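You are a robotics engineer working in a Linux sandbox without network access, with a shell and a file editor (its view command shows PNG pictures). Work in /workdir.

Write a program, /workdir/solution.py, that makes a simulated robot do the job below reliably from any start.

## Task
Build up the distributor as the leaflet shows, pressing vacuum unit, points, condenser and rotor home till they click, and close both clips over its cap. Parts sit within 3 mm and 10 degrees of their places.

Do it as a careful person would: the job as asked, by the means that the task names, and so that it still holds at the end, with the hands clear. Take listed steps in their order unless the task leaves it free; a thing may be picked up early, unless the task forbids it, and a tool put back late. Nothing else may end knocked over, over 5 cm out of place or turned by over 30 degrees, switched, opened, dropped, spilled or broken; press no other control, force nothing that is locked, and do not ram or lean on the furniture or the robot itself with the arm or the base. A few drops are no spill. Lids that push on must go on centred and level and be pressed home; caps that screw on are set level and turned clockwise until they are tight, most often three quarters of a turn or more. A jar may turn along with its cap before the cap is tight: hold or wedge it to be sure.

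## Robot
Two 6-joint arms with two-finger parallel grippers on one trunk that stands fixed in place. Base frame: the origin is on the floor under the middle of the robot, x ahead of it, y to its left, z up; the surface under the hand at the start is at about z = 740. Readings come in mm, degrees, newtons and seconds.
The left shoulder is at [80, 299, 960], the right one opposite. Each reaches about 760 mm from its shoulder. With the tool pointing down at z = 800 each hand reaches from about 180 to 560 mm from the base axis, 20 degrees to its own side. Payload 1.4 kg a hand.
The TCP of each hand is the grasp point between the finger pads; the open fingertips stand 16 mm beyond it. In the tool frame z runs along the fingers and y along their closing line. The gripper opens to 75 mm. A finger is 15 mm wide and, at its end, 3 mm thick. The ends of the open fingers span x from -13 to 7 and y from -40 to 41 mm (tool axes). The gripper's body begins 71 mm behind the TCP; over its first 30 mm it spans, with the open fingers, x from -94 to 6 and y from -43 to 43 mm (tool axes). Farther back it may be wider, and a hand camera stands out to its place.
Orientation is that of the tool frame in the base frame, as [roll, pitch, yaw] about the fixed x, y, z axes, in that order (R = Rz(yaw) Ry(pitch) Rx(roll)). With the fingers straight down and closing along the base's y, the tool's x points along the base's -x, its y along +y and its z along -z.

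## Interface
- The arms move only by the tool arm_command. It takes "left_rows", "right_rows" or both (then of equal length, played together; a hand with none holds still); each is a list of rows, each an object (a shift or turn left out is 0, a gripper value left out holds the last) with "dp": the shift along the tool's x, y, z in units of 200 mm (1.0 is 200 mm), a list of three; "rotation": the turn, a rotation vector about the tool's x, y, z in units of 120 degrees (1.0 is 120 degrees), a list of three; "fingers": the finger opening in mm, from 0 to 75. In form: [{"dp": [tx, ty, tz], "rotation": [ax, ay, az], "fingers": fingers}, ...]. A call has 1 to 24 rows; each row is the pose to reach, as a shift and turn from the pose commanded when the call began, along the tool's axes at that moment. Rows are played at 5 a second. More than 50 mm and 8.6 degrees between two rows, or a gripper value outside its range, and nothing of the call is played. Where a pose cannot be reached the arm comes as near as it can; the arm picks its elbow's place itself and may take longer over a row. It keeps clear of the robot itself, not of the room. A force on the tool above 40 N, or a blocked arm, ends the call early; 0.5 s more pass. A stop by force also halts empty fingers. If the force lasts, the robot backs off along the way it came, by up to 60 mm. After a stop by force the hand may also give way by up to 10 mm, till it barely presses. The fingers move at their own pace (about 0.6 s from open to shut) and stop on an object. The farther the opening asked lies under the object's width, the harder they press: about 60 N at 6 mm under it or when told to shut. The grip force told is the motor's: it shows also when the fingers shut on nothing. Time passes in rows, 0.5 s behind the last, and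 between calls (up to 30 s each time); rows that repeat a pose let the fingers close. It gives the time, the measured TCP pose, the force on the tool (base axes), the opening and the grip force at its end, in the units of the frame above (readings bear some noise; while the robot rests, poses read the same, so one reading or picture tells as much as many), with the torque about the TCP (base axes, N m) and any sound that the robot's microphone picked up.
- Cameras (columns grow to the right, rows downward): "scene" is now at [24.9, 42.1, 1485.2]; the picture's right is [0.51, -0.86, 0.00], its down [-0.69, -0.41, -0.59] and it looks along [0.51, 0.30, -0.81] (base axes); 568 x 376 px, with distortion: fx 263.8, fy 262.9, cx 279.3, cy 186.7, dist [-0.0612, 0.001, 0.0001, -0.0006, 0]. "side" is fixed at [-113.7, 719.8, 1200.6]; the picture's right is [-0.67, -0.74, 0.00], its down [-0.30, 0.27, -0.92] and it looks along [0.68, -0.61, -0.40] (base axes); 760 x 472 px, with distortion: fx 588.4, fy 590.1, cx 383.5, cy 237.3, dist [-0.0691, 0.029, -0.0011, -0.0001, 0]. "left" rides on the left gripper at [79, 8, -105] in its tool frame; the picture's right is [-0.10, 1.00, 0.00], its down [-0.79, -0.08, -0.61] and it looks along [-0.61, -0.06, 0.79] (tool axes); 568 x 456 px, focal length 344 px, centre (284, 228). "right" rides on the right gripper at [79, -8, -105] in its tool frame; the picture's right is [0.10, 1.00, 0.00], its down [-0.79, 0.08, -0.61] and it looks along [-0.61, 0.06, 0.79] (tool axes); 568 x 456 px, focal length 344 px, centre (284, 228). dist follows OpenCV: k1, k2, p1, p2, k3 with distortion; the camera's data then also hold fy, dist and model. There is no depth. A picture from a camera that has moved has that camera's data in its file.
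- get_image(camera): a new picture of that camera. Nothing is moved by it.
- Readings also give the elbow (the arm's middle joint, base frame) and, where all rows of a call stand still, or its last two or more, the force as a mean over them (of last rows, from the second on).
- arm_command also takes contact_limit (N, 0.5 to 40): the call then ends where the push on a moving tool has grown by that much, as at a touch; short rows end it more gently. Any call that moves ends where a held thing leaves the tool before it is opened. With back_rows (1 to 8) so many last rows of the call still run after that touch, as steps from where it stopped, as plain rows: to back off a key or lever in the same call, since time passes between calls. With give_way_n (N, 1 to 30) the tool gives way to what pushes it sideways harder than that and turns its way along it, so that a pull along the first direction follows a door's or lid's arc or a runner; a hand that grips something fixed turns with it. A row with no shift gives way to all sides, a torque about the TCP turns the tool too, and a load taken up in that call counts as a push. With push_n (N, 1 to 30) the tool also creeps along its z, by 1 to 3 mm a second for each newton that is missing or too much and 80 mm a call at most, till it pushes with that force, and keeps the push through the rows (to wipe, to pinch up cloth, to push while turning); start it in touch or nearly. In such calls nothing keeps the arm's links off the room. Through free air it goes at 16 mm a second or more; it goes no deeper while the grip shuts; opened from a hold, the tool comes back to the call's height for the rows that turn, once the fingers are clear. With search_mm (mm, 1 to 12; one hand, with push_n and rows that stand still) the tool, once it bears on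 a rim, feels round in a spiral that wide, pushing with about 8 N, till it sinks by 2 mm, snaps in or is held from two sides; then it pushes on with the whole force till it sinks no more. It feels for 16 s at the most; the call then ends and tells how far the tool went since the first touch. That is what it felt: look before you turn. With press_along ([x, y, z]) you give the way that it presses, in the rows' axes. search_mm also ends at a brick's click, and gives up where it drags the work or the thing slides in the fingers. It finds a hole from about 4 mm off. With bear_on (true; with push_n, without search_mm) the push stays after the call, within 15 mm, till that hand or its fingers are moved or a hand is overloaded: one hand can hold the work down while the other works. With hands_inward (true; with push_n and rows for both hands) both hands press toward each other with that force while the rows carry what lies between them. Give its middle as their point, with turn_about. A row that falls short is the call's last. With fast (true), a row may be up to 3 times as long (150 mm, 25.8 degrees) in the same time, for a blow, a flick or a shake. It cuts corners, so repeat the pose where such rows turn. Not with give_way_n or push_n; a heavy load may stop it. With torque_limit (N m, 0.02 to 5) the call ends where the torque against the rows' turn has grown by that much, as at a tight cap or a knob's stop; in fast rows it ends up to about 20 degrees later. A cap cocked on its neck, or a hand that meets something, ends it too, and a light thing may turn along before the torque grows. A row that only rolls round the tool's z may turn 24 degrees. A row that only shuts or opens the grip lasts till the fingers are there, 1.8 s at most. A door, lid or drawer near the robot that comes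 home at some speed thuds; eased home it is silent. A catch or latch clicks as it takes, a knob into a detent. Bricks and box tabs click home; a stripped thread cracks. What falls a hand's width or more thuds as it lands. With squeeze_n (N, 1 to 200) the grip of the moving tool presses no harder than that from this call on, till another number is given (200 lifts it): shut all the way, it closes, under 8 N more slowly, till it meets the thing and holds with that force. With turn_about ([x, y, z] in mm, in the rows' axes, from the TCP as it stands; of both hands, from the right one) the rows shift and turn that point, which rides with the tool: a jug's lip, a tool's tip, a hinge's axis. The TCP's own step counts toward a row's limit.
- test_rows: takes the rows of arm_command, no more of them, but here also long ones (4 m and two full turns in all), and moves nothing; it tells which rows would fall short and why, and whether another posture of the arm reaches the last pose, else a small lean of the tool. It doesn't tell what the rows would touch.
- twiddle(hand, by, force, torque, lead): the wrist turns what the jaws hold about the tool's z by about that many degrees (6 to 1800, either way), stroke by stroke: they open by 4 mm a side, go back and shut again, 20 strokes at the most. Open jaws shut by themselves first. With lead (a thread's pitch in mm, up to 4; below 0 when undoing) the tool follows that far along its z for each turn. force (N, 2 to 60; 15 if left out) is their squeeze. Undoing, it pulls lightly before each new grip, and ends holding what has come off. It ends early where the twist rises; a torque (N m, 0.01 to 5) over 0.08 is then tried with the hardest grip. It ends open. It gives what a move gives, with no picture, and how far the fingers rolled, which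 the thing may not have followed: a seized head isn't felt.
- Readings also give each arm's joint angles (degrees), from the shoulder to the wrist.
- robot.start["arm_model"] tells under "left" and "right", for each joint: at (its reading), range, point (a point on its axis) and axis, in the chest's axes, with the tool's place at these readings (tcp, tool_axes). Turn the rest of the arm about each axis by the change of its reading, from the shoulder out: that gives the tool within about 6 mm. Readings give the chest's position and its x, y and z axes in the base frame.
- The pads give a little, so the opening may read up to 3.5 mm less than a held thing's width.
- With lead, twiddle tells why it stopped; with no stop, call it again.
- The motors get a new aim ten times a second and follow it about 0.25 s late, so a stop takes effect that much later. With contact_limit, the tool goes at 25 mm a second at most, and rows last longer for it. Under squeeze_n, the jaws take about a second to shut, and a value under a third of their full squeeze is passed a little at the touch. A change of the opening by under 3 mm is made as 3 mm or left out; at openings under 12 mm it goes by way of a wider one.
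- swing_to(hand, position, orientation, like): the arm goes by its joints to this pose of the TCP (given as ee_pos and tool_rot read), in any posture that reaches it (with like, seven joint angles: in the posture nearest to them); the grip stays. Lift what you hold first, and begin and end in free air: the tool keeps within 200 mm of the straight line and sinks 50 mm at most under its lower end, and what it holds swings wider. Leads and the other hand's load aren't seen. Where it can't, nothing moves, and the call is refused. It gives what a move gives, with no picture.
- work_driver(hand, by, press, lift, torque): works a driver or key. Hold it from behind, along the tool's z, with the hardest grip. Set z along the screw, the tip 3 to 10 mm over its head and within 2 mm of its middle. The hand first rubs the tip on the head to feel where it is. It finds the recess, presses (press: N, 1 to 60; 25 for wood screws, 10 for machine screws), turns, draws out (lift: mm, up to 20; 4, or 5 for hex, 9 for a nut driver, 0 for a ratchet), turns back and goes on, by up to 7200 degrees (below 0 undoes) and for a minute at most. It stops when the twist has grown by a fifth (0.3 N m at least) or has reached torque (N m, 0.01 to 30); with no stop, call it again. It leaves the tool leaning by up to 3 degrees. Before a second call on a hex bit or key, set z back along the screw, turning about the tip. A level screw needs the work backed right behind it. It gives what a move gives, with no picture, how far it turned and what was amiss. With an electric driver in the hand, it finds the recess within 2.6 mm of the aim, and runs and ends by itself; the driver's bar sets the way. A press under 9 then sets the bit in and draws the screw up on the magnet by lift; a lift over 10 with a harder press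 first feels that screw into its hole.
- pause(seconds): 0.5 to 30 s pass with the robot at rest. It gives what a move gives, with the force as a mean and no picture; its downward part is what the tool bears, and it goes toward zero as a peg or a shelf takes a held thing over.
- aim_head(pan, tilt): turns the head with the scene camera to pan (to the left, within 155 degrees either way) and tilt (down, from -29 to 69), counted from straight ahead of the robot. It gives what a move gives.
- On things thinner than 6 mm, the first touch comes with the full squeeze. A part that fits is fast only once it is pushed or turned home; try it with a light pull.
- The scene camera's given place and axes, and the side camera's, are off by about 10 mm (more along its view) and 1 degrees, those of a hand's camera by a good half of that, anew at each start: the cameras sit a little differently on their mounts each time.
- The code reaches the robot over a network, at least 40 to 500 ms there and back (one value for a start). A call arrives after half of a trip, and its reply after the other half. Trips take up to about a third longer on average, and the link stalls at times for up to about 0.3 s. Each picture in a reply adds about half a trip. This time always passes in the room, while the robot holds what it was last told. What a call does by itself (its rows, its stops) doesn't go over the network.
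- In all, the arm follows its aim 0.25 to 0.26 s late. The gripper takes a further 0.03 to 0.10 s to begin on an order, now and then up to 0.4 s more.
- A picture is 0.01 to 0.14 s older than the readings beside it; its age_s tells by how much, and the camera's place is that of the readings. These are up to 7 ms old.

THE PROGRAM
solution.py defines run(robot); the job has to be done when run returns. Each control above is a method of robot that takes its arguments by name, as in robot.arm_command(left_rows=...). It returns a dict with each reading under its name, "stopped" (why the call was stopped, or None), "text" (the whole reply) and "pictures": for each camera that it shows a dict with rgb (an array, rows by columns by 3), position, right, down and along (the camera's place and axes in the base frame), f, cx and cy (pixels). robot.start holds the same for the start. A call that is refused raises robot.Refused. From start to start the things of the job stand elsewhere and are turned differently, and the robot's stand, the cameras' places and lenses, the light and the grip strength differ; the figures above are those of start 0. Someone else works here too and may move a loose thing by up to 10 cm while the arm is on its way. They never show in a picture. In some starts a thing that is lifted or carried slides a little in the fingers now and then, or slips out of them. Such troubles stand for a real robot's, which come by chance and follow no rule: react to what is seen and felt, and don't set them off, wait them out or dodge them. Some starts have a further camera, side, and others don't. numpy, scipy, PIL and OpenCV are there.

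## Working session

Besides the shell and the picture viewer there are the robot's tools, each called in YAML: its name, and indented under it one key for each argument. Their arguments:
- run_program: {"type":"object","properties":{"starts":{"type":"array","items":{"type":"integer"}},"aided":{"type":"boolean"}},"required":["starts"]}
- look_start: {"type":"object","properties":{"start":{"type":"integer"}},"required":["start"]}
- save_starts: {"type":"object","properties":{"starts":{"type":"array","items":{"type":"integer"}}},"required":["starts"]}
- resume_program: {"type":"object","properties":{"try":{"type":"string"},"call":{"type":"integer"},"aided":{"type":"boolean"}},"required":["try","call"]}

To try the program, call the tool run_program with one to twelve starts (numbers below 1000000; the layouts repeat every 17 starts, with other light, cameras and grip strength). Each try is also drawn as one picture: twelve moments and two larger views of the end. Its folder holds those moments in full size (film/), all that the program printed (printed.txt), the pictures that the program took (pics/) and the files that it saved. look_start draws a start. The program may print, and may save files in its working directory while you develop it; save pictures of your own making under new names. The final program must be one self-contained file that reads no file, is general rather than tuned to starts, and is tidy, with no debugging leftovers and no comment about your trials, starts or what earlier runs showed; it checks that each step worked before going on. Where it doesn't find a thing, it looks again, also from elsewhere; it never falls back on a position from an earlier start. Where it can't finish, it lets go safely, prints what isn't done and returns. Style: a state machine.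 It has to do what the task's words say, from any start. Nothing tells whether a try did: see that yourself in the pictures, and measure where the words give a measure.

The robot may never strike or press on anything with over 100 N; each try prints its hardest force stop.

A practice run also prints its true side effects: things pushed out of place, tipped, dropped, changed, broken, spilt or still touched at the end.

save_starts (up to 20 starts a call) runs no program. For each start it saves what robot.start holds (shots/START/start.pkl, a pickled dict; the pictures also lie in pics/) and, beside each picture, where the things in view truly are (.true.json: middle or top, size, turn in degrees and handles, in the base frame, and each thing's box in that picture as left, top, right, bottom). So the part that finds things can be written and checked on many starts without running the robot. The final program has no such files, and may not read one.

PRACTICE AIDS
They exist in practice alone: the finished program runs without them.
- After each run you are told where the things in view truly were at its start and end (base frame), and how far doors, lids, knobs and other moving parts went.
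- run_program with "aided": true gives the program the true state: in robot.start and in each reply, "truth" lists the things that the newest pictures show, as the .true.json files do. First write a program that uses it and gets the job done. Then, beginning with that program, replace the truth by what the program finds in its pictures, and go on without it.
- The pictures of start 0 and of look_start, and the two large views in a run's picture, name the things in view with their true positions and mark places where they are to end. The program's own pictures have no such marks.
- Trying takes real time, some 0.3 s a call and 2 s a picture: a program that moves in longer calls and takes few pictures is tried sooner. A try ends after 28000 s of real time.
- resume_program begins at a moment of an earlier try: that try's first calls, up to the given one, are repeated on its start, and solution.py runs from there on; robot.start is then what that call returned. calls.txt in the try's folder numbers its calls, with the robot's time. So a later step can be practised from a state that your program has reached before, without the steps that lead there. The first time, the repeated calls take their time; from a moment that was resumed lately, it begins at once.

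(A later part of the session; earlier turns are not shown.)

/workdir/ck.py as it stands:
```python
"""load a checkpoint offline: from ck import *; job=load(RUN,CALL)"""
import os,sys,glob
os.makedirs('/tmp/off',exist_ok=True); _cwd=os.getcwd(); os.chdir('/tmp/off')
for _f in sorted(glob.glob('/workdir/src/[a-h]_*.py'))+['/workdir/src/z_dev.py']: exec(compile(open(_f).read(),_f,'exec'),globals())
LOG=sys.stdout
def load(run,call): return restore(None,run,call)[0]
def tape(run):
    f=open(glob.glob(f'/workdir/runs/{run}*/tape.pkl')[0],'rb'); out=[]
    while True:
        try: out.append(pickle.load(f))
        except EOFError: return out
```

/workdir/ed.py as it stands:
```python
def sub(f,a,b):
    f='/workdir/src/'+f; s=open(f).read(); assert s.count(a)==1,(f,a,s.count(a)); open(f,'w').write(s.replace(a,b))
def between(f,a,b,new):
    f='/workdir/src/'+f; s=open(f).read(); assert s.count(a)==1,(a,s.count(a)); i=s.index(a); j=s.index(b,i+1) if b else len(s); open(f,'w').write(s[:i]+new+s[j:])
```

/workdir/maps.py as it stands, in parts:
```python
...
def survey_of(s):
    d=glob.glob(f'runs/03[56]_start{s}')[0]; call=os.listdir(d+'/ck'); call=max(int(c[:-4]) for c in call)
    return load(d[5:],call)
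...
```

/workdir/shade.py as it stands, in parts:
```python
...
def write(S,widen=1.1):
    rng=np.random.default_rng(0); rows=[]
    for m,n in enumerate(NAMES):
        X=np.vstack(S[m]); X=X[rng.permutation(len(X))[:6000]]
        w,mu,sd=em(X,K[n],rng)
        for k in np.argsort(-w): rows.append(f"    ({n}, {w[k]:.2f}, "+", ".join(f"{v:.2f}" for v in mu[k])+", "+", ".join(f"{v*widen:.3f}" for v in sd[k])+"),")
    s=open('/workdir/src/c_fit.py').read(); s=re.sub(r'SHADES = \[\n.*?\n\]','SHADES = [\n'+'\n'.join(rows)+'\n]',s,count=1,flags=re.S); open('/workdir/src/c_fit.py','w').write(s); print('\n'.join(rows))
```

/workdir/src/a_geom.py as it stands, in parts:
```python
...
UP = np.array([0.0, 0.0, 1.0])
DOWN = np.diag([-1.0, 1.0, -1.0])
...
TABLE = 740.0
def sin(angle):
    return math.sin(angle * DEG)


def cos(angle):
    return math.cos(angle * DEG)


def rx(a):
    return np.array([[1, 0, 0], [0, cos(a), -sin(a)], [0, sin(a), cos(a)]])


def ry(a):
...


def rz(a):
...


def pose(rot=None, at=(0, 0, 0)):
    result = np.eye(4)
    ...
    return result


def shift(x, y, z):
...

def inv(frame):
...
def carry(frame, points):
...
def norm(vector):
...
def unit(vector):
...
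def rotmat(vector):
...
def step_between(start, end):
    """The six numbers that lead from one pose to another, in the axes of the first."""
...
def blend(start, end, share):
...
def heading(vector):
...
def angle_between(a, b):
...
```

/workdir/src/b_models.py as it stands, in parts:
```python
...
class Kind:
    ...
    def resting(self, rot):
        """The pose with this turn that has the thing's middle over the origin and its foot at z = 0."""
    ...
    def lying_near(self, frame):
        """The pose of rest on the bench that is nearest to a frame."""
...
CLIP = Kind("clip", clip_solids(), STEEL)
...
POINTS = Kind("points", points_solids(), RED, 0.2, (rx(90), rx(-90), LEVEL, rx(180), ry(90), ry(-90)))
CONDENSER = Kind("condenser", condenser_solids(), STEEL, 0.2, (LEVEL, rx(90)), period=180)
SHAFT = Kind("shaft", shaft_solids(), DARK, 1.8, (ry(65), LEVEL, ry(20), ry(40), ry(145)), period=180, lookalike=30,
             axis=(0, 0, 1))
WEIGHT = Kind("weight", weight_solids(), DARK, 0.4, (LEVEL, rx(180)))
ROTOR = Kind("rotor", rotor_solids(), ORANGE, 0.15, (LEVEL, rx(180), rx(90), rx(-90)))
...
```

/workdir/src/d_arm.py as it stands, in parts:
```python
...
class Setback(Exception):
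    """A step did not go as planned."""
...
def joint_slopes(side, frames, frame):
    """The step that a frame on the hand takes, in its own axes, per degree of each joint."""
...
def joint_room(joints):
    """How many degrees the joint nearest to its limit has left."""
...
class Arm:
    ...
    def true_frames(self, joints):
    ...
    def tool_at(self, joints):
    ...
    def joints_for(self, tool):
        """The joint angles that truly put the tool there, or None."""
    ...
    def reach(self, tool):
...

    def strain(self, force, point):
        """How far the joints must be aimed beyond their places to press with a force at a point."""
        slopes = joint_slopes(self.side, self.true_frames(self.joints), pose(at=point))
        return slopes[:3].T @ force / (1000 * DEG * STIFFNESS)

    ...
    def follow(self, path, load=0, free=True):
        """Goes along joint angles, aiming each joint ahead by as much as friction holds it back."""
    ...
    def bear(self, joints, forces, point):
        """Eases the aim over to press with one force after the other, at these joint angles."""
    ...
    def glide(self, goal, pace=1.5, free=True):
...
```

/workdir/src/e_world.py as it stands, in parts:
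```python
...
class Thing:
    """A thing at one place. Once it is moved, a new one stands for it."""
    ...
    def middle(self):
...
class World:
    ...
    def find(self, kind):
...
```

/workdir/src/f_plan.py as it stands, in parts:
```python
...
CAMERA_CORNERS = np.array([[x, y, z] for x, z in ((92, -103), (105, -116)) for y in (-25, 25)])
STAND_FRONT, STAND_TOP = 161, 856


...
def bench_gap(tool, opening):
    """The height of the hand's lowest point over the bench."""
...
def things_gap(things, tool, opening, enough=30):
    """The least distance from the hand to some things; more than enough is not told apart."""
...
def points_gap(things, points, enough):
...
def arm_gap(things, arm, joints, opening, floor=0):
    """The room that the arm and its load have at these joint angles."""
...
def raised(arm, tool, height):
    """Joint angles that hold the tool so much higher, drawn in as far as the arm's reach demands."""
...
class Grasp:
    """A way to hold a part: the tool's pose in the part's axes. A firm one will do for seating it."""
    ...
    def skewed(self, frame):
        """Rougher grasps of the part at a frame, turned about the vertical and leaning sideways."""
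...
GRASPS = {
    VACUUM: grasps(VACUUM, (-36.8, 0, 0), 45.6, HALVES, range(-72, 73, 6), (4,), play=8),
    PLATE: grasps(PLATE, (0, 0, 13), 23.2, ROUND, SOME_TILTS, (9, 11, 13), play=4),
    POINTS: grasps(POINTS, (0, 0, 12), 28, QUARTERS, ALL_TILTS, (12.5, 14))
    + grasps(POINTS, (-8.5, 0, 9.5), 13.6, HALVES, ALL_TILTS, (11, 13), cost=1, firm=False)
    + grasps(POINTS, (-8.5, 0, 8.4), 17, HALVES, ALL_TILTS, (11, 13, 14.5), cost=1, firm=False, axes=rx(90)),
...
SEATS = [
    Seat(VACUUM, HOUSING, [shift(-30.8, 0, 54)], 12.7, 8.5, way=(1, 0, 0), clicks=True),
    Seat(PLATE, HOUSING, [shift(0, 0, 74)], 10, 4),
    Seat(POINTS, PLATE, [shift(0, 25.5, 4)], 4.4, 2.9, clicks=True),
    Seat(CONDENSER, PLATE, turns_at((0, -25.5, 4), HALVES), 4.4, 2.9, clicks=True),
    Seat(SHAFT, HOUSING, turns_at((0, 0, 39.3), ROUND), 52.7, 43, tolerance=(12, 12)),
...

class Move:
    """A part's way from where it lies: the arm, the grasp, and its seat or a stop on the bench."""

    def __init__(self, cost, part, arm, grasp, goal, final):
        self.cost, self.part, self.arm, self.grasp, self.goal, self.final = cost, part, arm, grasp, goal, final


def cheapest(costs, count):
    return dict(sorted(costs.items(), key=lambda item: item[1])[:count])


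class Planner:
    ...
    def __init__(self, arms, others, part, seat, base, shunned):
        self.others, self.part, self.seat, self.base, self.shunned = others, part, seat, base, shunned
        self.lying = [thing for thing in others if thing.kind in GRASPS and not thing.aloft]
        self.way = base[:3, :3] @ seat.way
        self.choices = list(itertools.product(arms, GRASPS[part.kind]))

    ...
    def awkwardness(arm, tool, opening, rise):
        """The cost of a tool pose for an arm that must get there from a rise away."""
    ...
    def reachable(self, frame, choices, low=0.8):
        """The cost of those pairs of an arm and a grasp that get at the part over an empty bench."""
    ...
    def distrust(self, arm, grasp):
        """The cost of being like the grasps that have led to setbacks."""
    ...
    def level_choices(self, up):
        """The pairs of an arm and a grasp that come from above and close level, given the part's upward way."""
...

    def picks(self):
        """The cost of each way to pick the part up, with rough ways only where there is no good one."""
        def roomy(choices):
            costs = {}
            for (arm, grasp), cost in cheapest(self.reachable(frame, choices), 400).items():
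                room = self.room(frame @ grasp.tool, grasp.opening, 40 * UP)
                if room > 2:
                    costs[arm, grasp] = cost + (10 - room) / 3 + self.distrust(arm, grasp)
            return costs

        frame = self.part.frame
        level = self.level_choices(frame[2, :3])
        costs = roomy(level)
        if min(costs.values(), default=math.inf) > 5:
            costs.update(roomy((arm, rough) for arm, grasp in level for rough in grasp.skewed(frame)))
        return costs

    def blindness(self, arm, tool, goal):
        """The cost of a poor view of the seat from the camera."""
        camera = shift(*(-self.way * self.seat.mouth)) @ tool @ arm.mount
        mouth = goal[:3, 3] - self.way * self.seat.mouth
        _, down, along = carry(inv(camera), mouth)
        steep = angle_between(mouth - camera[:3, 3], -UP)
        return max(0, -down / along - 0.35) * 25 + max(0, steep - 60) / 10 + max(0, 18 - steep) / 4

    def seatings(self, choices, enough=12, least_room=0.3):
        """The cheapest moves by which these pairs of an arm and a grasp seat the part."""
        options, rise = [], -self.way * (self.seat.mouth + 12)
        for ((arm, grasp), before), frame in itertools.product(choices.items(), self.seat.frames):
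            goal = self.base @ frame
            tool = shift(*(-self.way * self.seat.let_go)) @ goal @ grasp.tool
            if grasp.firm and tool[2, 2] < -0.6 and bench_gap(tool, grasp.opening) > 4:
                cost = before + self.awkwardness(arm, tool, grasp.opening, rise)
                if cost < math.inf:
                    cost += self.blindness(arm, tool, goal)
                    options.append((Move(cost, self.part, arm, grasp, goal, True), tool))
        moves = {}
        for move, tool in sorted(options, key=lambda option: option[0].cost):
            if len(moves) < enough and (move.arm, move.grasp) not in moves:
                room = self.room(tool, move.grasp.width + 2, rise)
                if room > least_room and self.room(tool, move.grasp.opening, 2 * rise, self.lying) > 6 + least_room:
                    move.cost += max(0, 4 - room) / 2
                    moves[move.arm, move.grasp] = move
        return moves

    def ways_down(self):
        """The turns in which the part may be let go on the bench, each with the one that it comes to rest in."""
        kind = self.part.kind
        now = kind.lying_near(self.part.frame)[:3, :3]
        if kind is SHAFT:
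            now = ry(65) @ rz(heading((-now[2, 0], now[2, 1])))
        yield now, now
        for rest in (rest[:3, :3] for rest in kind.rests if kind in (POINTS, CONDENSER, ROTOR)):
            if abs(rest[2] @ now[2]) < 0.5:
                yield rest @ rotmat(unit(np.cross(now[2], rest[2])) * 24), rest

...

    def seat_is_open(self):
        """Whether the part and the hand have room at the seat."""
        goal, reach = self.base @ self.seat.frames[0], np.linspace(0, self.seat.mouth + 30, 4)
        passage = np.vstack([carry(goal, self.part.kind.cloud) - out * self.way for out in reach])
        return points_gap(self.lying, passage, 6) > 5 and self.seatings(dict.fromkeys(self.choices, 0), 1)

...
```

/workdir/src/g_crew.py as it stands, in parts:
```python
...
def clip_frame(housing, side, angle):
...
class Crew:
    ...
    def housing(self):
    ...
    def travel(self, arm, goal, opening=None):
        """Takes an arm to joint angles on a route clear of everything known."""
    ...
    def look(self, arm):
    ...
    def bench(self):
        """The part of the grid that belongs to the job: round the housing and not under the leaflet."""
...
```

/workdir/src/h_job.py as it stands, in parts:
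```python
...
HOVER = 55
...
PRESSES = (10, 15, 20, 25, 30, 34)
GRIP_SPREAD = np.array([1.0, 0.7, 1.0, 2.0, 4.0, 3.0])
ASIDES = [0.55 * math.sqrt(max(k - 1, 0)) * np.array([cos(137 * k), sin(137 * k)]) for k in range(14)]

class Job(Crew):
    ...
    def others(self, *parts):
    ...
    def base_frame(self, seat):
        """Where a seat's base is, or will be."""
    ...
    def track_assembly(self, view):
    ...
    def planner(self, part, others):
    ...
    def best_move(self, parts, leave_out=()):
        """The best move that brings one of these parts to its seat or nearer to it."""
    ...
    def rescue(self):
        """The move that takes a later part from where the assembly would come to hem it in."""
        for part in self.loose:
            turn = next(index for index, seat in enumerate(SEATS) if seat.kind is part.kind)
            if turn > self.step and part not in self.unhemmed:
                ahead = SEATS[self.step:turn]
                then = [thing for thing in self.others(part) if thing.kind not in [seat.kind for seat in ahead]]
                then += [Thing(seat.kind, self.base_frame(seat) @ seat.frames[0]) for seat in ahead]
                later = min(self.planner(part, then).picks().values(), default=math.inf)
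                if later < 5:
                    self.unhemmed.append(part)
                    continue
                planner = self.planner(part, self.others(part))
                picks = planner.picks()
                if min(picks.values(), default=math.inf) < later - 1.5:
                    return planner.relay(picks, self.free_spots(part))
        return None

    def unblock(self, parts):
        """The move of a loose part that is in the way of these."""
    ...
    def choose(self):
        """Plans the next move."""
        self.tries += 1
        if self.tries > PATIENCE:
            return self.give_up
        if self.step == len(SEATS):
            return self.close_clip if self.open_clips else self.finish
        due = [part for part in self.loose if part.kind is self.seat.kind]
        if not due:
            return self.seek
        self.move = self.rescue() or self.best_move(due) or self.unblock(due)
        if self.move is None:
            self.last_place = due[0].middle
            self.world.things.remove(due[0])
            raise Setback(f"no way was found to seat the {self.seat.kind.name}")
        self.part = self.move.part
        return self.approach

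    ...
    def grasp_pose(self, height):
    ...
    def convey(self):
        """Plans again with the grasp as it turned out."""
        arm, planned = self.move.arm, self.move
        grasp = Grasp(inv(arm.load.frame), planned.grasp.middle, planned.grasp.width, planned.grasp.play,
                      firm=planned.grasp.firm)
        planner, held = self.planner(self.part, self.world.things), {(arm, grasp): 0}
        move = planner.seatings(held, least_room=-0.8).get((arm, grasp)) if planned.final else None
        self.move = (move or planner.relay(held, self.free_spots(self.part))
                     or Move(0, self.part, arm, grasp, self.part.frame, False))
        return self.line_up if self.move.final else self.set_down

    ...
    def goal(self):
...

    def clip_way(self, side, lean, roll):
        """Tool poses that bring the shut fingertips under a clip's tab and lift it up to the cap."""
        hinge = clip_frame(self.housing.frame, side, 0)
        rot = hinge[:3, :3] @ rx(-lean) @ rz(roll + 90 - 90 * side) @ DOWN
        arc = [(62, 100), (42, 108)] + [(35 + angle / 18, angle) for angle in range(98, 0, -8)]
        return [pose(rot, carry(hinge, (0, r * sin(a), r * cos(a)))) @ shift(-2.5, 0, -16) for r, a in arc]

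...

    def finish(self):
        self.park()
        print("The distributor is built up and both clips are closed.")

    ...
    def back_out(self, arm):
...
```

```bash
cd /workdir && python3 - <<'E'
from ed import *
between('h_job.py','    def clip_way(','    def finish(','''    def clip_way(self, side, rot):
        """Tool poses that bring the shut fingertips under a clip's tab and lift it up to the cap."""
        hinge = clip_frame(self.housing.frame, side, 0)
        return [pose(hinge[:3, :3] @ rot, carry(hinge, (0, radius * sin(angle), radius * cos(angle))))
                @ shift(*-FINGERTIP) for radius, angle in CLIP_ARC]

    def plan_clip(self, side):
        """The arm that closes a clip best, and the tool's turn in the axes of the clip's hinge."""
        options, inward = [], -side * self.housing.frame[:3, 1]
        for swing, lean, roll in itertools.product(range(-75, 76, 15), (55, 45, 35, 25), range(0, 360, 15)):
            rot = rz(swing) @ rx(-lean) @ rz(roll) @ DOWN
            ramp = (FINGER_FACES @ rot[2]).max()
            way = self.clip_way(side, rot) if ramp > sin(21) else []
            for arm in self.arms:
                path = [arm.joints_for(tool) for tool in way[::2] + way[-1:]]
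                if path and min(map(joint_room, path)) > 4:
                    strain = arm.strain(25 * inward, carry(way[-1], FINGERTIP), path[-1])
                    cost = 10 * max(0, 0.65 - ramp) + abs(swing) / 40 + np.abs(strain).max() / 10
                    options.append((cost + max(0, 2 - joint_room(path[-1] + strain)) / 4, arm, rot, path))
        best = None
        for cost, arm, rot, path in sorted(options, key=lambda option: option[0]):
            if best is None or cost < best[0]:
                away = min(arm_gap(self.others(*self.seated, self.housing, *self.world.find(CLIP)), arm, joints, 0)
                           for joints in path)
                close = min(things_gap(self.seated, shift(*(-12 * inward)) @ arm.tool_at(joints), 0) for joints in path)
                cost += max(0, 15 - away) / 3 + max(0, 15 - close) / 2
                if away > 4 and close > 10 and (best is None or cost < best[0]):
                    best = cost, arm, rot
        if best is None:
            raise Setback("a clip is out of reach")
        return best[1:]

    def close_clip(self):
        """Lifts a clip with the fingertips and presses it over the cap till it clicks."""
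        side, self.move, self.clicks = self.open_clips[0], None, self.link.clicks
        arm, rot = self.plan_clip(side)
        self.travel(arm, arm.reach(self.clip_way(side, rot)[0]), 0)
        self.track_assembly(self.look(arm))
        way, inward = self.clip_way(side, rot), -side * self.housing.frame[:3, 1]
        self.way_out = shift(*(-50 * inward)) @ way[-1]
        arm.glide(way[1], 3)
        arm.follow([arm.reach(tool) for tool in way[2:]], free=False)
        for force in (5, *PRESSES):
            if not self.clicked:
                arm.bear(arm.reach(way[-1]), [force * inward] * 3 + [2 * inward], carry(way[-1], FINGERTIP))
        if not self.clicked:
            raise Setback("a clip does not click")
        self.open_clips.pop(0)
        self.back_out(arm)
        return self.choose

''')
sub('h_job.py','ASIDES =','''FINGERTIP = np.array([2.5, 0, 16])
FINGER_FACES = np.array([[1, 0, 0], [0, cos(12), sin(12)], [0, -cos(12), sin(12)], [-cos(42), 0, sin(42)]])
CLIP_ARC = [(62, 100), (42, 108)] + [(35 + angle / 18, angle) for angle in range(98, 0, -8)]
ASIDES =''')
sub('d_arm.py','''    def strain(self, force, point):
        """How far the joints must be aimed beyond their places to press with a force at a point."""
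        slopes = joint_slopes(self.side, self.true_frames(self.joints), pose(at=point))''','''    def strain(self, force, point, joints=None):
        """How far the joints must be aimed beyond their places to press with a force at a point."""
        slopes = joint_slopes(self.side, self.true_frames(self.joints if joints is None else joints), pose(at=point))''')
E
cat > sim.py <<'E'
from maps import *
def finished(job):
    w=job.world
    for t in job.loose: w.things.remove(t)
    for i,seat in enumerate(SEATS):
        if i!=4: t=Thing(seat.kind,job.base_frame(seat)@seat.frames[0]); w.things.append(t); job.seated.append(t)
    job.step=len(SEATS)
def clips(job):
    out=[]
    for side in (1,-1):
        try: a,rot=job.plan_clip(side)
        except Setback: out.append('clip NONE'); continue
        z=-rot[:,2]; way=job.clip_way(side,rot); J=a.joints_for(way[-1]); st=a.strain(-25*side*job.housing.frame[:3,1],carry(way[-1],FINGERTIP),J)
        sw=heading(z)-90; ln=angle_between(z,UP); roll=heading((inv(pose(rz(sw)@rx(-ln)))[:3,:3]@rot@DOWN)[:,0])
        out.append(f'clip{a.name[0].upper()} sw{sw:.0f} ln{ln:.0f} roll{roll:.0f} ramp{math.degrees(math.asin((FINGER_FACES@rot[2]).max())):.0f} strain{np.abs(st).max():.0f} room{joint_room(J+st):.0f}')
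    return out
if __name__=='__main__':
  only=sys.argv[1]=='clips'
  for s in map(int,sys.argv[1+only:]):
    job=survey_of(s); w=job.world; out=[]; T=time.time()
    if only: finished(job)
    while True:
        try: st=job.choose().__name__
        except Setback as e: out.append(f'FAIL {e}'); break
        if st=='close_clip': out+=clips(job) if only else []; break
        if st!='approach': out.append(st); break
        m=job.move; part=m.part
        tl=lambda F:f"{angle_between((F@m.grasp.tool)[:3,2],-UP)*np.sign((F@m.grasp.tool)[2,0]*-1):.0f}"
        room=things_gap(job.others(part),part.frame@m.grasp.tool,m.grasp.opening)
        out.append(f"{part.kind.name[:4]}:{m.arm.name[0].upper()}{tl(part.frame)}/{tl(m.goal)}"+('' if m.grasp in GRASPS[part.kind] else '*')+(f'r{room:.0f}' if room<6 else '')+(f'({m.cost:.0f})' if m.final else '>')+('' if raised(m.arm,job.grasp_pose(0),HOVER) is not None else 'NOHOVER'))
        w.things.remove(part); part=Thing(part.kind,m.goal if m.final else part.kind.lying_near(m.goal)); w.things.append(part)
        if m.final:
            job.step+=1; job.tries=0
            if job.step!=5: job.seated.append(part)
        if job.tries>7: out.append('LOOP'); break
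    print(s,f'{time.time()-T:.0f}s',' '.join(out),flush=True)
E
python3 sim.py clips 0 2 3 4 6 8 9 10 12 13 14
```

```text
0 1s clipL sw0 ln55 roll105 ramp52 strain9 room11 clipR sw0 ln55 roll120 ramp45 strain9 room11
2 2s clipL sw0 ln55 roll60 ramp45 strain7 room25 clipR sw0 ln55 roll90 ramp55 strain10 room24
3 1s clipR sw60 ln55 roll105 ramp52 strain19 room9 clipR sw0 ln55 roll120 ramp45 strain9 room24
4 2s clipL sw0 ln55 roll75 ramp52 strain9 room23 clipR sw0 ln55 roll120 ramp45 strain8 room28
6 1s clipL sw15 ln55 roll105 ramp52 strain8 room22 clipR sw0 ln55 roll120 ramp45 strain10 room7
8 2s clipL sw0 ln55 roll105 ramp52 strain10 room16 clipR sw0 ln55 roll120 ramp45 strain7 room19
9 1s clipL sw0 ln55 roll105 ramp52 strain9 room24 clipR sw0 ln55 roll120 ramp45 strain8 room21
10 1s clipL sw0 ln55 roll105 ramp52 strain10 room14 clipR sw0 ln55 roll120 ramp45 strain8 room25
12 2s clipL sw0 ln55 roll60 ramp45 strain8 room28 clipR sw0 ln55 roll90 ramp55 strain9 room15
13 2s clipL sw0 ln55 roll105 ramp52 strain10 room15 clipR sw0 ln55 roll120 ramp45 strain7 room26
14 1s clipR sw60 ln55 roll105 ramp52 strain19 room5 clipR sw0 ln55 roll120 ramp45 strain9 room25
```

```bash
cd /workdir && export OMP_NUM_THREADS=1 OPENBLAS_NUM_THREADS=1; (timeout 560 python3 sim.py 0 1 2 3 4 5 6 7 8 > /tmp/s1.txt 2>&1 & timeout 560 python3 sim.py 9 10 11 12 13 14 15 16 > /tmp/s2.txt 2>&1; wait); cat /tmp/s1.txt /tmp/s2.txt
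```

```text
0 18s shaf:L-6/-5> vacu:L20/24(1) plat:L-0/0(0) poin:L27/-39> poin:L-0/0(0) cond:L0/0(0) shaf:L15/-50(5) shaf:L10/10(1) weig:L20/20(3) FAIL no way was found to seat the weight
1 20s vacu:L15/18(2) plat:L30/30(3) poin:L45/-21r4> poin:L0/0(0) cond:L-9/-9(1) shaf:L45/-20(4) shaf:L10/10(1) weig:L20/20(3) weig:L20/20*r3> weig:L-0/0(1) roto:L10/10(0) cap:R-0/-0> cap:L-10/-10(1)
2 17s vacu:R25/24(2) plat:L20/20(2) poin:L45/-21> poin:R9/9(0) cond:L27/27(3) shaf:R-25/40(7) shaf:R10/10(0) weig:R-0/0(2) weig:L-10/-10*r5> weig:R10/10(1) roto:R0/0(0) cap:R0/-0(0)
3 30s vacu:R23/24(2) plat:R0/-0(0) poin:R45/45*> poin:L36/-30> poin:R-0/-0(0) cond:R45/45*> cond:R0/-0(0) shaf:R15/-50(5) shaf:R-0/-0(0) weig:R10/10> weig:R0/-0(1) FAIL no way was found to seat the weight
4 11s vacu:L25/24(2) plat:R-10/-10(0) poin:L27/-39> poin:L9/9(1) cond:L9/9r2(5) shaf:R-44/20(5) shaf:L-10/-10(1) weig:R20/20(2) weig:R20/20(2) roto:R-10/-10(1) cap:R30/30(6)
5 23s vacu:L25/24(2) plat:L10/10(0) poin:L18/18> poin:R-27/39> poin:L0/0(0) cond:L0/0(0) shaf:L45/-20(4) shaf:L10/10(1) weig:L20/20(2) weig:R10/10> weig:L0/-0(1) FAIL no way was found to seat the rotor
6 13s vacu:L31/30(3) plat:L-0/-0(0) poin:L45/-21r2> poin:L0/-0(0) cond:L0/-0(0) shaf:L-5/-6> shaf:L45/-20(5) shaf:L10/10(1) weig:L0/0(1) weig:L10/10(1) roto:L20/20(2) cap:L-10/-10(2)
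7 22s vacu:L24/24(2) plat:L10/10(0) poin:L9/9> poin:L-0/-0> poin:L-0/-0> poin:L-0/-0> poin:L-0/-0> poin:L-0/-0> poin:L-0/-0> poin:L-0/-0> LOOP
8 13s vacu:L-0/-0> vacu:L24/24(2) plat:L-0/0(0) poin:L27/-39> poin:L0/0(0) cond:L0/0(0) shaf:L17/-50(6) shaf:L-0/-0(0) weig:L-10/-10(2) weig:L10/10r4(6) roto:R20/20(1) cap:R-10/-10(1)
9 22s vacu:L21/24(2) plat:R49/49*r2> plat:L-0/-0(0) poin:L45/45> poin:R-18/48> poin:L0/-0(0) cond:L9/9(1) shaf:L-10/-10(1) shaf:L10/10(1) weig:L0/0(3) weig:L10/10(1) roto:R40/40(5) cap:L-0/0(2)
10 18s weig:L-10/-10> vacu:L24/24(2) plat:L-10/-10(1) poin:L27/-39> poin:L9/9(1) cond:L18/18(2) shaf:R-6/-5> shaf:L15/-50(5) shaf:L-10/-10(2) weig:L20/20(3) weig:L-0/-0r4(4) roto:L-10/-10(0) cap:R20/20> cap:L-10/-10(1)
11 15s vacu:L24/24(2) plat:L-0/0(0) poin:L27/-39> poin:L0/-0(0) cond:L0/0(0) shaf:L25/-5> shaf:L45/-20(4) shaf:L10/10(1) weig:L10/10(2) weig:L10/10(3) roto:L-0/0(0) cap:R-10/-10> cap:L-0/0(1)
12 12s shaf:L16/15> vacu:L15/18(2) plat:L0/-0(0) poin:L36/-30> poin:L-0/-0> poin:L-0/-0> poin:L-0/-0> poin:L-0/-0> poin:L-0/-0> poin:L-0/-0> poin:L-0/-0> LOOP
13 14s cap:L-0/-0> vacu:L25/24(2) plat:L10/10(0) poin:R27/27r4> poin:L0/0> poin:L0/0> poin:L0/0> poin:L0/0> poin:L0/0> poin:L0/0> poin:L0/0> LOOP
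14 14s vacu:R25/24(2) plat:R40/40> plat:R-0/-0(0) poin:R-18/48> poin:R-0/-0(0) cond:R-0/-0(0) shaf:R-21/-20> shaf:R45/-20(4) shaf:R-0/0(0) weig:R0/-0(1) weig:R0/0r3> weig:R10/10(1) roto:R-0/-0r4(3) cap:R-0/0(0)
15 14s vacu:L22/24(1) plat:L-0/-0(0) poin:L9/9r3> poin:L27/-39> poin:L-0/-0(0) cond:L9/9(1) shaf:L17/-50(5) shaf:L10/10(1) weig:L0/0(1) weig:L10/10r3(5) roto:R10/10> roto:L0/0(0) cap:R-0/-0> cap:L0/0(0)
16 13s vacu:L25/24(2) plat:L30/30(4) poin:L27/-39> poin:L-0/-0(0) cond:L0/-0(0) shaf:L16/15> shaf:L15/-50(5) shaf:L10/10(1) weig:L-0/-0(1) weig:L10/10(3) roto:L-0/-0(0) cap:R-10/-10> cap:L0/0(0)
```

```bash
cd /workdir && cat > t22.py <<'E'
from maps import *
for s in (7,12,13):
    job=survey_of(s); w=job.world; p=w.find(POINTS)[0]
    print(s,'up',p.frame[2,:3].round(2),'xaxis',p.frame[:3,0].round(2),p.middle)
E
python3 t22.py; for s in 7 12 13; do python3 - <<E
import json,glob
print({(t['yaw'],t['tilt'],tuple(t['centre']),tuple(t['foot_top_z'])) for f in glob.glob('shots/$s/pics/*.true.json') for t in json.load(open(f))['things'] if 'points' in t['name']})
E
done; grep -h "saw . points" runs/035_start7/log.txt runs/036_start1[23]/log.txt | cut -c1-100
```

```text
7 up [ 0. -1. -0.] xaxis [ 0.22 -0.98  0.  ] [517.3  494.81 747.  ]
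12 up [ 0. -1.  0.] xaxis [ 0.25 -0.97  0.  ] [550.76 -36.95 747.  ]
13 up [ 0. -1.  0.] xaxis [-0.82 -0.57  0.  ] [536.25   1.62 746.99]
{(-167.0, 90, (509.0, 493.0, 747.0), (740.0, 754.0))}
{(-167.0, 90, (545.0, -34.0, 747.0), (740.0, 754.0))}
{(124.0, 90, (531.0, -4.0, 747.0), (740.0, 754.0))}
[27 t66 p11]   saw l points 0.62 0.67 0.96 at [514.93 496.21 747.  ] miss [-0.    0.09  0.   -0.07 -
[26 t62 p10]   saw l points 0.51 0.57 1.00 at [549.93 -36.52 747.  ] miss [ 0.    0.08  0.   -0.   -
[26 t67 p10]   saw l points 0.59 0.57 1.00 at [536.24   1.55 746.99] miss [-0.    0.15  0.   -0.01 -
```

```bash
cd /workdir && cat > t22.py <<'E'
from maps import *
job=survey_of(7); w=job.world
for i in range(5):
    job.choose(); m=job.move; part=m.part
    print(part.kind.name,m.final,round(m.cost,1),m.grasp.width,m.goal[:3,3].round(),m.goal[2,:3].round(2),m.goal[:3,0].round(2))
    w.things.remove(part); part=Thing(part.kind,m.goal if m.final else part.kind.lying_near(m.goal)); w.things.append(part)
    if m.final: job.step+=1; job.tries=0; job.seated.append(part)
P=job.planner(part,job.others(part)); pk=P.picks()
for (a,g),c in cheapest(pk,500).items(): print(a.name[0],g.width,round(angle_between((part.frame@g.tool)[:3,2],-UP)*np.sign((part.frame@g.tool)[2,0])),round(c,1),end=' | ')
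print(len(pk))
E
python3 t22.py
```

```text
vacuum unit True 1.6 45.6 [491. 175. 794.] [-0.  0.  1.] [ 1.  0. -0.]
plate True 0.2 23.2 [522. 175. 814.] [-0.  0.  1.] [ 1.  0. -0.]
points False 20.4 28 [344.  -7. 747.] [ 0. -1. -0.] [ 0.22 -0.98  0.  ]
points False 20.0 28 [344.  -7. 747.] [ 0. -1. -0.] [ 0.22 -0.98  0.  ]
points False 20.0 28 [344.  -7. 747.] [ 0. -1. -0.] [ 0.22 -0.98  0.  ]
l 28 0 0.0 | r 28 0 0.0 | l 28 -9 0.1 | r 28 -9 0.1 | l 28 9 0.1 | r 28 9 0.1 | l 28 0 0.2 | r 28 0 0.2 | l 28 -18 0.3 | r 28 -18 0.3 | l 28 -9 0.3 | r 28 -9 0.3 | l 28 9 0.3 | r 28 9 0.3 | l 28 -18 0.5 | r 28 -18 0.5 | l 28 -27 0.6 | r 28 -27 0.6 | l 28 -27 0.8 | r 28 -27 0.8 | l 17 0 1.0 | r 17 0 1.0 | l 17 9 1.1 | r 17 -9 1.1 | l 17 -9 1.1 | r 17 9 1.1 | l 28 -36 1.3 | r 28 -36 1.3 | l 17 0 1.3 | r 17 0 1.3 | l 17 9 1.4 | r 17 -9 1.4 | l 17 -9 1.4 | r 17 9 1.4 | l 17 0 1.5 | r 17 0 1.5 | r 17 -18 1.6 | l 17 -18 1.6 | r 17 18 1.6 | l 28 18 1.6 | l 17 9 1.6 | r 17 -9 1.6 | l 17 -9 1.6 | r 17 9 1.6 | l 28 27 1.6 | r 17 -18 1.8 | l 17 -18 1.8 | l 28 36 1.8 | r 17 18 1.8 | l 28 27 1.8 | l 28 18 1.8 | l 28 -45 1.9 | r 28 -45 1.9 | r 17 -27 1.9 | l 17 -27 1.9 | l 28 36 2.0 | r 17 -27 2.1 | l 17 -27 2.1 | l 28 18 2.3 | r 17 -36 2.4 | l 17 -36 2.4 | l 28 18 2.4 | r 17 -36 2.6 | l 17 -36 2.6 | r 17 18 3.1 | r 17 27 3.1 | r 17 -45 3.2 | l 17 -45 3.2 | l 17 18 3.3 | r 17 18 3.3 | r 17 27 3.3 | l 17 18 3.6 | r 17 27 3.9 | r 17 27 4.2 | r 28 18 4.4 | r 28 18 4.5 | r 17 36 4.7 | r 17 36 5.1 | 78
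```

```bash
cd /workdir && cat > t23.py <<'E'
from maps import *
import itertools
for s,kind in ((0,WEIGHT),(3,WEIGHT),(5,ROTOR),(7,ROTOR),(12,ROTOR),(12,POINTS),(9,POINTS),(8,WEIGHT),(14,WEIGHT)):
    job=survey_of(s); w=job.world
    part=max(w.find(kind),key=lambda t:carry(inv(job.housing.frame),t.middle)[0])
    print('==',s,kind.name,part.middle.round(),'yaw',round(heading(part.frame[:3,0])),[round(norm((part.middle-a.foot)[:2])) for a in job.arms])
    P=job.planner(part,job.others(part)); pk=P.picks(); print('  picks',len(pk),round(min(pk.values(),default=99),1))
    if pk and min(pk.values())<5: continue
    if kind is ROTOR: sites=[((0,0,12),24,a) for a in range(0,360,15)]+[((20,0,14),13.4,a) for a in (0,180)]
    elif kind is WEIGHT: sites=[((22*cos(a),22*sin(a),5.5),15.3,a+b) for a in range(0,91,10) for b in (90,270)]
    else: continue
    res=[]
    for (mid,wd,turn),tilt,lean,depth in itertools.product(sites,range(-60,61,6),range(-35,36,7),(12,14)):
        tool=part.frame@pose(rz(turn)@ry(tilt)@rx(lean)@DOWN,mid)@shift(-2,0,-depth)
        if bench_gap(tool,wd+8)<0.5: continue
        for a in job.arms:
            J=a.joints_for(tool); r=joint_room(J)
            if r>1: res.append((round(things_gap(job.others(part),tool,wd+8),1),round(r),a.name[0],wd,turn,tilt,lean,depth,round(np.degrees(np.arcsin(abs(tool[2,1]))))))
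    for lim in (0,8,15,22,36):
        print('  lean<=',lim,sorted([r for r in res if r[-1]<=lim],key=lambda r:-min(r[0],3*r[1]))[:3])
E
python3 t23.py
```

```text
== 0 weight [584. 305. 744.] yaw -15 [524, 800]
  picks 14 1.0
== 3 weight [ 542. -396.  744.] yaw -153 [846, 491]
  picks 9 0.7
== 5 rotor [634. 122. 749.] yaw -77 [601, 712]
  picks 0 99
  lean<= 0 [(0.0, 8, 'l', 24, 0, -48, 0, 12, 0), (0.0, 8, 'l', 24, 0, -48, 0, 14, 0), (0.0, 7, 'l', 24, 180, 36, 0, 12, 0)]
  lean<= 8 [(0.0, 8, 'l', 24, 0, -48, 0, 12, 0), (0.0, 8, 'l', 24, 0, -48, 0, 14, 0), (0.0, 4, 'l', 24, 0, -30, 7, 12, 6)]
  lean<= 15 [(0.0, 8, 'l', 24, 0, -48, 0, 12, 0), (0.0, 8, 'l', 24, 0, -48, 0, 14, 0), (0.0, 4, 'l', 24, 0, -30, 7, 12, 6)]
  lean<= 22 [(0.3, 7, 'l', 13.4, 0, -12, 21, 14, 21), (0.0, 8, 'l', 24, 0, -48, 0, 12, 0), (0.0, 8, 'l', 24, 0, -48, 0, 14, 0)]
  lean<= 36 [(7.3, 17, 'l', 13.4, 0, -6, 28, 14, 28), (7.0, 16, 'l', 24, 0, 0, 28, 14, 28), (5.5, 16, 'l', 13.4, 0, -6, 28, 12, 28)]
== 7 rotor [619.  97. 749.] yaw 39 [595, 685]
  picks 0 99
  lean<= 0 [(0.1, 10, 'l', 24, 315, -24, 0, 14, 0), (-1.8, 10, 'l', 24, 315, -24, 0, 12, 0), (-2.7, 13, 'r', 24, 15, -48, 0, 12, 0)]
  lean<= 8 [(3.2, 6, 'l', 24, 0, -24, -7, 14, 6), (2.9, 17, 'l', 24, 345, -24, -7, 14, 6), (1.4, 6, 'l', 24, 0, -24, -7, 12, 6)]
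  lean<= 15 [(9.5, 10, 'l', 24, 225, -12, 14, 14, 14), (8.2, 19, 'l', 24, 15, -18, -14, 12, 13), (8.2, 19, 'l', 24, 15, -18, -14, 14, 13)]
  lean<= 22 [(9.5, 10, 'l', 24, 225, -12, 14, 14, 14), (8.2, 19, 'l', 24, 15, -18, -14, 12, 13), (8.2, 19, 'l', 24, 15, -18, -14, 14, 13)]
  lean<= 36 [(9.5, 10, 'l', 24, 225, -12, 14, 14, 14), (8.2, 19, 'l', 24, 15, -18, -14, 12, 13), (8.2, 19, 'l', 24, 15, -18, -14, 14, 13)]
== 12 rotor [506. -54. 749.] yaw 125 [569, 509]
  picks 31 0.2
== 12 points [551. -37. 747.] yaw -76 [595, 557]
  picks 6 2.9
== 9 points [647. 187. 747.] yaw -151 [598, 763]
  picks 2 2.2
== 8 weight [514.   6. 744.] yaw 177 [541, 548]
  picks 4 2.2
== 14 weight [ 328. -720.  744.] yaw 57 [1055, 498]
  picks 37 0.3
```

```bash
cd /workdir && sed -i 's/^for s,kind in .*/for s,kind,near in ((0,WEIGHT,(58,-86)),(3,WEIGHT,(106,-13)),(3,WEIGHT,(-63,-35)),(1,WEIGHT,(31,-110))):/; s/part=max(w.find(kind).*/part=min(w.find(kind),key=lambda t:norm(carry(inv(job.housing.frame),t.middle)[:2]-near))/' t23.py && python3 t23.py
```

```text
== 0 weight [582.  95. 744.] yaw -9 [560, 654]
  picks 0 99
  lean<= 0 [(0.0, 11, 'l', 15.3, 320, -18, 0, 14, 0), (-3.2, 26, 'l', 15.3, 350, -18, 0, 14, 0), (-3.7, 29, 'l', 15.3, 360, -18, 0, 14, 0)]
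  lean<= 8 [(0.0, 11, 'l', 15.3, 320, -18, 0, 14, 0), (-3.2, 26, 'l', 15.3, 350, -18, 0, 14, 0), (-3.4, 7, 'l', 15.3, 360, -12, -7, 14, 7)]
  lean<= 15 [(0.0, 11, 'l', 15.3, 320, -18, 0, 14, 0), (-3.2, 26, 'l', 15.3, 350, -18, 0, 14, 0), (-3.4, 7, 'l', 15.3, 360, -12, -7, 14, 7)]
  lean<= 22 [(0.0, 11, 'l', 15.3, 320, -18, 0, 14, 0), (-3.2, 26, 'l', 15.3, 350, -18, 0, 14, 0), (-3.4, 7, 'l', 15.3, 360, -12, -7, 14, 7)]
  lean<= 36 [(0.0, 11, 'l', 15.3, 320, -18, 0, 14, 0), (-3.2, 26, 'l', 15.3, 350, -18, 0, 14, 0), (-3.4, 7, 'l', 15.3, 360, -12, -7, 14, 7)]
== 3 weight [ 542. -396.  744.] yaw -153 [846, 491]
  picks 9 0.7
== 3 weight [ 408. -291.  744.] yaw 76 [686, 348]
  picks 0 99
  lean<= 0 [(1.8, 34, 'r', 15.3, 280, -36, 0, 14, 0), (1.8, 43, 'r', 15.3, 340, -36, 0, 14, 0), (1.1, 2, 'r', 15.3, 160, 6, 0, 14, 0)]
  lean<= 8 [(4.3, 2, 'r', 15.3, 160, 12, 7, 14, 7), (4.2, 7, 'r', 15.3, 170, -6, 7, 14, 7), (3.9, 4, 'r', 15.3, 160, 18, 7, 14, 7)]
  lean<= 15 [(4.3, 2, 'r', 15.3, 160, 12, 7, 14, 7), (4.2, 7, 'r', 15.3, 170, -6, 7, 14, 7), (3.9, 4, 'r', 15.3, 160, 18, 7, 14, 7)]
  lean<= 22 [(4.3, 2, 'r', 15.3, 160, 12, 7, 14, 7), (4.2, 7, 'r', 15.3, 170, -6, 7, 14, 7), (3.9, 4, 'r', 15.3, 160, 18, 7, 14, 7)]
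  lean<= 36 [(4.3, 2, 'r', 15.3, 160, 12, 7, 14, 7), (4.2, 7, 'r', 15.3, 170, -6, 7, 14, 7), (3.9, 4, 'r', 15.3, 160, 18, 7, 14, 7)]
== 1 weight [550.  67. 744.] yaw 133 [543, 612]
  picks 1 5.7
  lean<= 0 [(0.0, 15, 'l', 15.3, 100, 30, 0, 14, 0), (0.0, 12, 'l', 15.3, 100, 36, 0, 14, 0), (-2.6, 21, 'l', 15.3, 90, 30, 0, 14, 0)]
  lean<= 8 [(6.1, 5, 'l', 15.3, 150, -6, 7, 14, 7), (6.1, 2, 'r', 15.3, 150, 18, 7, 14, 7), (3.5, 13, 'l', 15.3, 170, -12, 7, 14, 7)]
  lean<= 15 [(6.1, 5, 'l', 15.3, 150, -6, 7, 14, 7), (6.1, 2, 'r', 15.3, 150, 18, 7, 14, 7), (3.5, 13, 'l', 15.3, 170, -12, 7, 14, 7)]
  lean<= 22 [(6.1, 5, 'l', 15.3, 150, -6, 7, 14, 7), (6.1, 2, 'r', 15.3, 150, 18, 7, 14, 7), (3.5, 13, 'l', 15.3, 170, -12, 7, 14, 7)]
  lean<= 36 [(6.1, 5, 'l', 15.3, 150, -6, 7, 14, 7), (6.1, 2, 'r', 15.3, 150, 18, 7, 14, 7), (3.5, 13, 'l', 15.3, 170, -12, 7, 14, 7)]
```

```bash
cd /workdir && python3 - <<'E'
from ed import *
between('f_plan.py','class Move:','def cheapest(','''class Move:
    """A part's way from where it lies: the arm, the grasp, and its seat or a stop on the bench.

    A part that is shoved is not held: the grasp is where the fingertips start behind it."""

    def __init__(self, cost, part, arm, grasp, goal, final=False, shoved=False):
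        self.cost, self.part, self.arm, self.grasp, self.goal = cost, part, arm, grasp, goal
        self.final, self.shoved = final, shoved


''')
between('f_plan.py','    def picks(self):','    def blindness(','''    def picks(self, frame=None, rough=True):
        """The cost of each way to pick the part up, with rough ways only where there is no good one."""
        def roomy(choices):
            costs = {}
            for (arm, grasp), cost in cheapest(self.reachable(frame, choices), 400).items():
                room = self.room(frame @ grasp.tool, grasp.opening, 40 * UP)
                if room > 2:
                    costs[arm, grasp] = cost + (10 - room) / 3 + self.distrust(arm, grasp)
            return costs

        frame = self.part.frame if frame is None else frame
        level = self.level_choices(frame[2, :3])
        costs = roomy(level)
        if rough and min(costs.values(), default=math.inf) > 5:
            costs.update(roomy((arm, skewed) for arm, grasp in level for skewed in grasp.skewed(frame)))
        return costs

''')
between('f_plan.py','    def ways_down(self):','    def seat_is_open(','''    def ways_down(self, now):
        """The turns in which a part that lay so may be let go on the bench, each with the one it comes to rest in."""
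        kind = self.part.kind
        if kind is SHAFT:
            now = ry(65) @ rz(heading((-now[2, 0], now[2, 1])))
        yield now, now
        for rest in (rest[:3, :3] for rest in kind.rests if kind in (POINTS, CONDENSER, ROTOR)):
            if abs(rest[2] @ now[2]) < 0.5 and rest[2, 2] > now[2, 2] - 0.5:
                yield rest @ rotmat(unit(np.cross(now[2], rest[2])) * 24), rest

    def prospects(self, rest):
        """What remains to be done after each way to pick the part from this turn: seat it, or tip it farther up."""
        choices = self.level_choices(rest[2])
        costs = {choice: move.cost for choice, move in self.seatings(dict.fromkeys(choices, 0), 60).items()}
        for held, then in self.ways_down(rest):
            frame = shift(0, 0, TABLE) @ self.part.kind.resting(held)
            for arm, grasp in choices if then[2, 2] > rest[2, 2] + 0.5 else []:
                tool = frame @ grasp.tool
                if tool[2, 2] < -0.7 and abs(tool[2, 1]) < 0.2 and bench_gap(tool, grasp.opening) > -1:
                    costs.setdefault((arm, grasp), 16 - 8 * then[2, 2])
        return costs

    def relay(self, picks, spots):
        """The move to the stop on the bench from which the seat is best reached, or None."""
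        picks, best, kind = cheapest(picks, 50), None, self.part.kind
        for held, rest in self.ways_down(kind.lying_near(self.part.frame)[:3, :3]):
            prospects = self.prospects(rest)
            for spot, turn in itertools.product(spots, range(0, 360, 30)):
                goal = pose(rz(turn), spot) @ kind.resting(held)
                puts = {choice: cost + picks[choice] for choice, cost in self.reachable(goal, picks, -1).items()}
                if puts and norm(step_between(self.part.frame, goal)) > 25:
                    onward = self.reachable(pose(rz(turn), spot) @ kind.resting(rest), prospects)
                    onward = sorted(cost + prospects[choice] for choice, cost in onward.items())
                    onward = np.mean(onward[:4]) if len(onward) > 1 else 30 + abs(spot[1]) / 100
                    for (arm, grasp), cost in cheapest(puts, 3).items():
                        if ((best is None or cost + onward < best.cost)
                                and self.room(goal @ grasp.tool, grasp.opening, 40 * UP) > 9):
                            best = Move(cost + onward, self.part, arm, grasp, goal)
        return best

    def strokes(self, course, length):
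        """The moves that shove the part so far along the bench with the fingertips, the cheapest first."""
        part, moves = self.part, []
        points = carry(part.frame, part.kind.cloud)
        centre, way = points.mean(axis=0) * [1, 1, 0], rz(course)[:, 0]
        along, across, _ = ((points - centre) @ rz(course)).T
        tip = centre + way * (along[np.abs(across) < 9].min() - 12) + (TABLE + 5) * UP
        for swing, lean, roll in itertools.product(range(0, 360, 30), (8, 22, 36), range(0, 360, 30)):
            tool = pose(rz(swing) @ rx(lean) @ rz(roll) @ DOWN, tip) @ shift(*-FINGERTIP)
            tool = shift(0, 0, 2 - bench_gap(tool, SHOVE_OPENING)) @ tool
            for arm in self.arms if carry(tool, FINGERTIP)[2] < TABLE + 6 else []:
                cost = sum(self.awkwardness(arm, shift(*(step * way)) @ tool, SHOVE_OPENING, 10 * UP)
                           for step in (0, length + 7)) / 2
                grasp = Grasp(inv(part.frame) @ tool, part.kind.mesh.middle, SHOVE_OPENING, 0)
                moves.append(Move(cost + self.distrust(arm, grasp), part, arm, grasp,
                                  shift(*((length + 7) * way)) @ part.frame, shoved=True))
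        return sorted((move for move in moves if move.cost < math.inf), key=lambda move: move.cost)

    def shove(self):
        """The move that shoves a part which the fingers cannot get round to a better place, or None."""
        part, places = self.part, []
        points = carry(part.frame, part.kind.cloud)
        for course, length in itertools.product(range(0, 360, 30), (30, 60)):
            way = rz(course)[:, 0] * length
            gaps = [points_gap(self.others, points + share * way, 50) for share in (0, 0.3, 0.6, 1)]
            if min(gaps[1:]) > min(gaps[0], 8):
                picks = self.picks(shift(*way) @ part.frame, rough=False)
                far = min(norm(part.middle + way - arm.foot) for arm in self.arms)
                places.append((np.mean(sorted([*picks.values(), 12, 12, 12, 12])[:4]) - gaps[-1] / 10
                               + max(0, far - 480) / 15 + length / 40, course, length))
        for _, course, length in sorted(places):
            for move in self.strokes(course, length):
                start, end = part.frame @ move.grasp.tool, move.goal @ move.grasp.tool
                if (self.room(start, SHOVE_OPENING, 40 * UP, [part]) > 3
                        and all(self.room(blend(start, end, share), SHOVE_OPENING, 40 * UP) > 4 for share in (0, 0.5, 1))):
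                    return move
        return None

''')
sub('f_plan.py','''        self.others, self.part, self.seat, self.base, self.shunned = others, part, seat, base, shunned
''','''        self.arms, self.others, self.part, self.seat, self.base, self.shunned = arms, others, part, seat, base, shunned
''')
sub('f_plan.py','options.append((Move(cost, self.part, arm, grasp, goal, True), tool))','options.append((Move(cost, self.part, arm, grasp, goal, final=True), tool))')
sub('f_plan.py','STAND_FRONT, STAND_TOP = 161, 856','STAND_FRONT, STAND_TOP = 161, 856\nFINGERTIP, SHOVE_OPENING = np.array([2.5, 0, 16]), 6')
sub('h_job.py','FINGERTIP = np.array([2.5, 0, 16])\n','')
sub('h_job.py','or Move(0, self.part, arm, grasp, self.part.frame, False))','or Move(0, self.part, arm, grasp, self.part.frame))')
sub('h_job.py','''        self.move = self.rescue() or self.best_move(due) or self.unblock(due)
''','''        self.move = (self.rescue() or self.best_move(due) or self.unblock(due)
                     or self.planner(due[0], self.others(due[0])).shove())
''')
sub('h_job.py','''                picks = planner.picks()
                if min(picks.values(), default=math.inf) < later - 1.5:
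''','''                picks = planner.picks()
                if not picks and not self.unblock([part]):
                    return planner.shove()
                if min(picks.values(), default=math.inf) < later - 1.5:
''')
s=open('sim.py').read()
s=s.replace("""(f'({m.cost:.0f})' if m.final else '>')""","""(f'({m.cost:.0f})' if m.final else f'SHOVE{(inv(job.housing.frame)@m.goal-inv(job.housing.frame)@part.frame)[:2,3].round()}' if m.shoved else '>')""")
open('sim.py','w').write(s)
E
export OMP_NUM_THREADS=1 OPENBLAS_NUM_THREADS=1; (timeout 560 python3 sim.py 0 3 5 > /tmp/s1.txt 2>&1 & timeout 560 python3 sim.py 7 12 13 > /tmp/s2.txt 2>&1; wait); cat /tmp/s1.txt /tmp/s2.txt
```

```text
0 75s shaf:L-6/-5> vacu:L20/24(1) plat:L-0/0(0) poin:L27/-39> poin:L-0/0(0) cond:L0/0(0) shaf:L15/-50(5) shaf:L10/10(1) weig:L20/20(3) FAIL no way was found to seat the weight
3 27s weig:R-36/-36*r4SHOVE[ -9. -36.] vacu:R23/24(2) plat:R0/-0(0) poin:R45/45*> poin:R-36/30> poin:R-0/-0(0) cond:R45/45*> cond:R-0/-0(0) shaf:R15/-50(5) shaf:R-0/-0(0) weig:R20/20(3) weig:R10/10(2) roto:R10/10(0) cap:R-0/-0(0)
5 106s vacu:L25/24(2) plat:L10/10(0) poin:L18/18> poin:L-27/39> poin:L0/0(0) cond:L0/0(0) shaf:L45/-20(4) shaf:L10/10(1) weig:L20/20(2) weig:R10/10> weig:L0/-0(1) FAIL no way was found to seat the rotor
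7 41s vacu:L24/24(2) plat:L10/10(0) poin:L9/9> poin:L-36/30> poin:L-0/0(0) cond:L20/20> cond:L0/0(0) shaf:L15/-50(6) shaf:L10/10(1) weig:L0/0(1) weig:R-0/-0> weig:L10/10(2) roto:L30/30r3(7) cap:R40/40> cap:L-10/-10(1)
12 14s shaf:L16/15> vacu:L15/18(2) plat:L0/-0(0) poin:L36/36> poin:L27/-39> poin:R-0/0(0) cond:L18/18(2) shaf:L15/-50(5) shaf:R10/10(0) weig:R10/10(1) weig:R0/-0(4) roto:R-0/-0(1) cap:R-0/-0(0)
13 20s cap:L-0/-0> vacu:L25/24(2) plat:L10/10(0) poin:R27/27r4> poin:L-36/30> poin:L0/0(0) cond:L9/9(1) shaf:R14/-50(5) shaf:L10/10(0) weig:L20/20(5) weig:R0/0> weig:L0/0(1) roto:R0/0> roto:L-0/-0(0) cap:L0/0(0)
```

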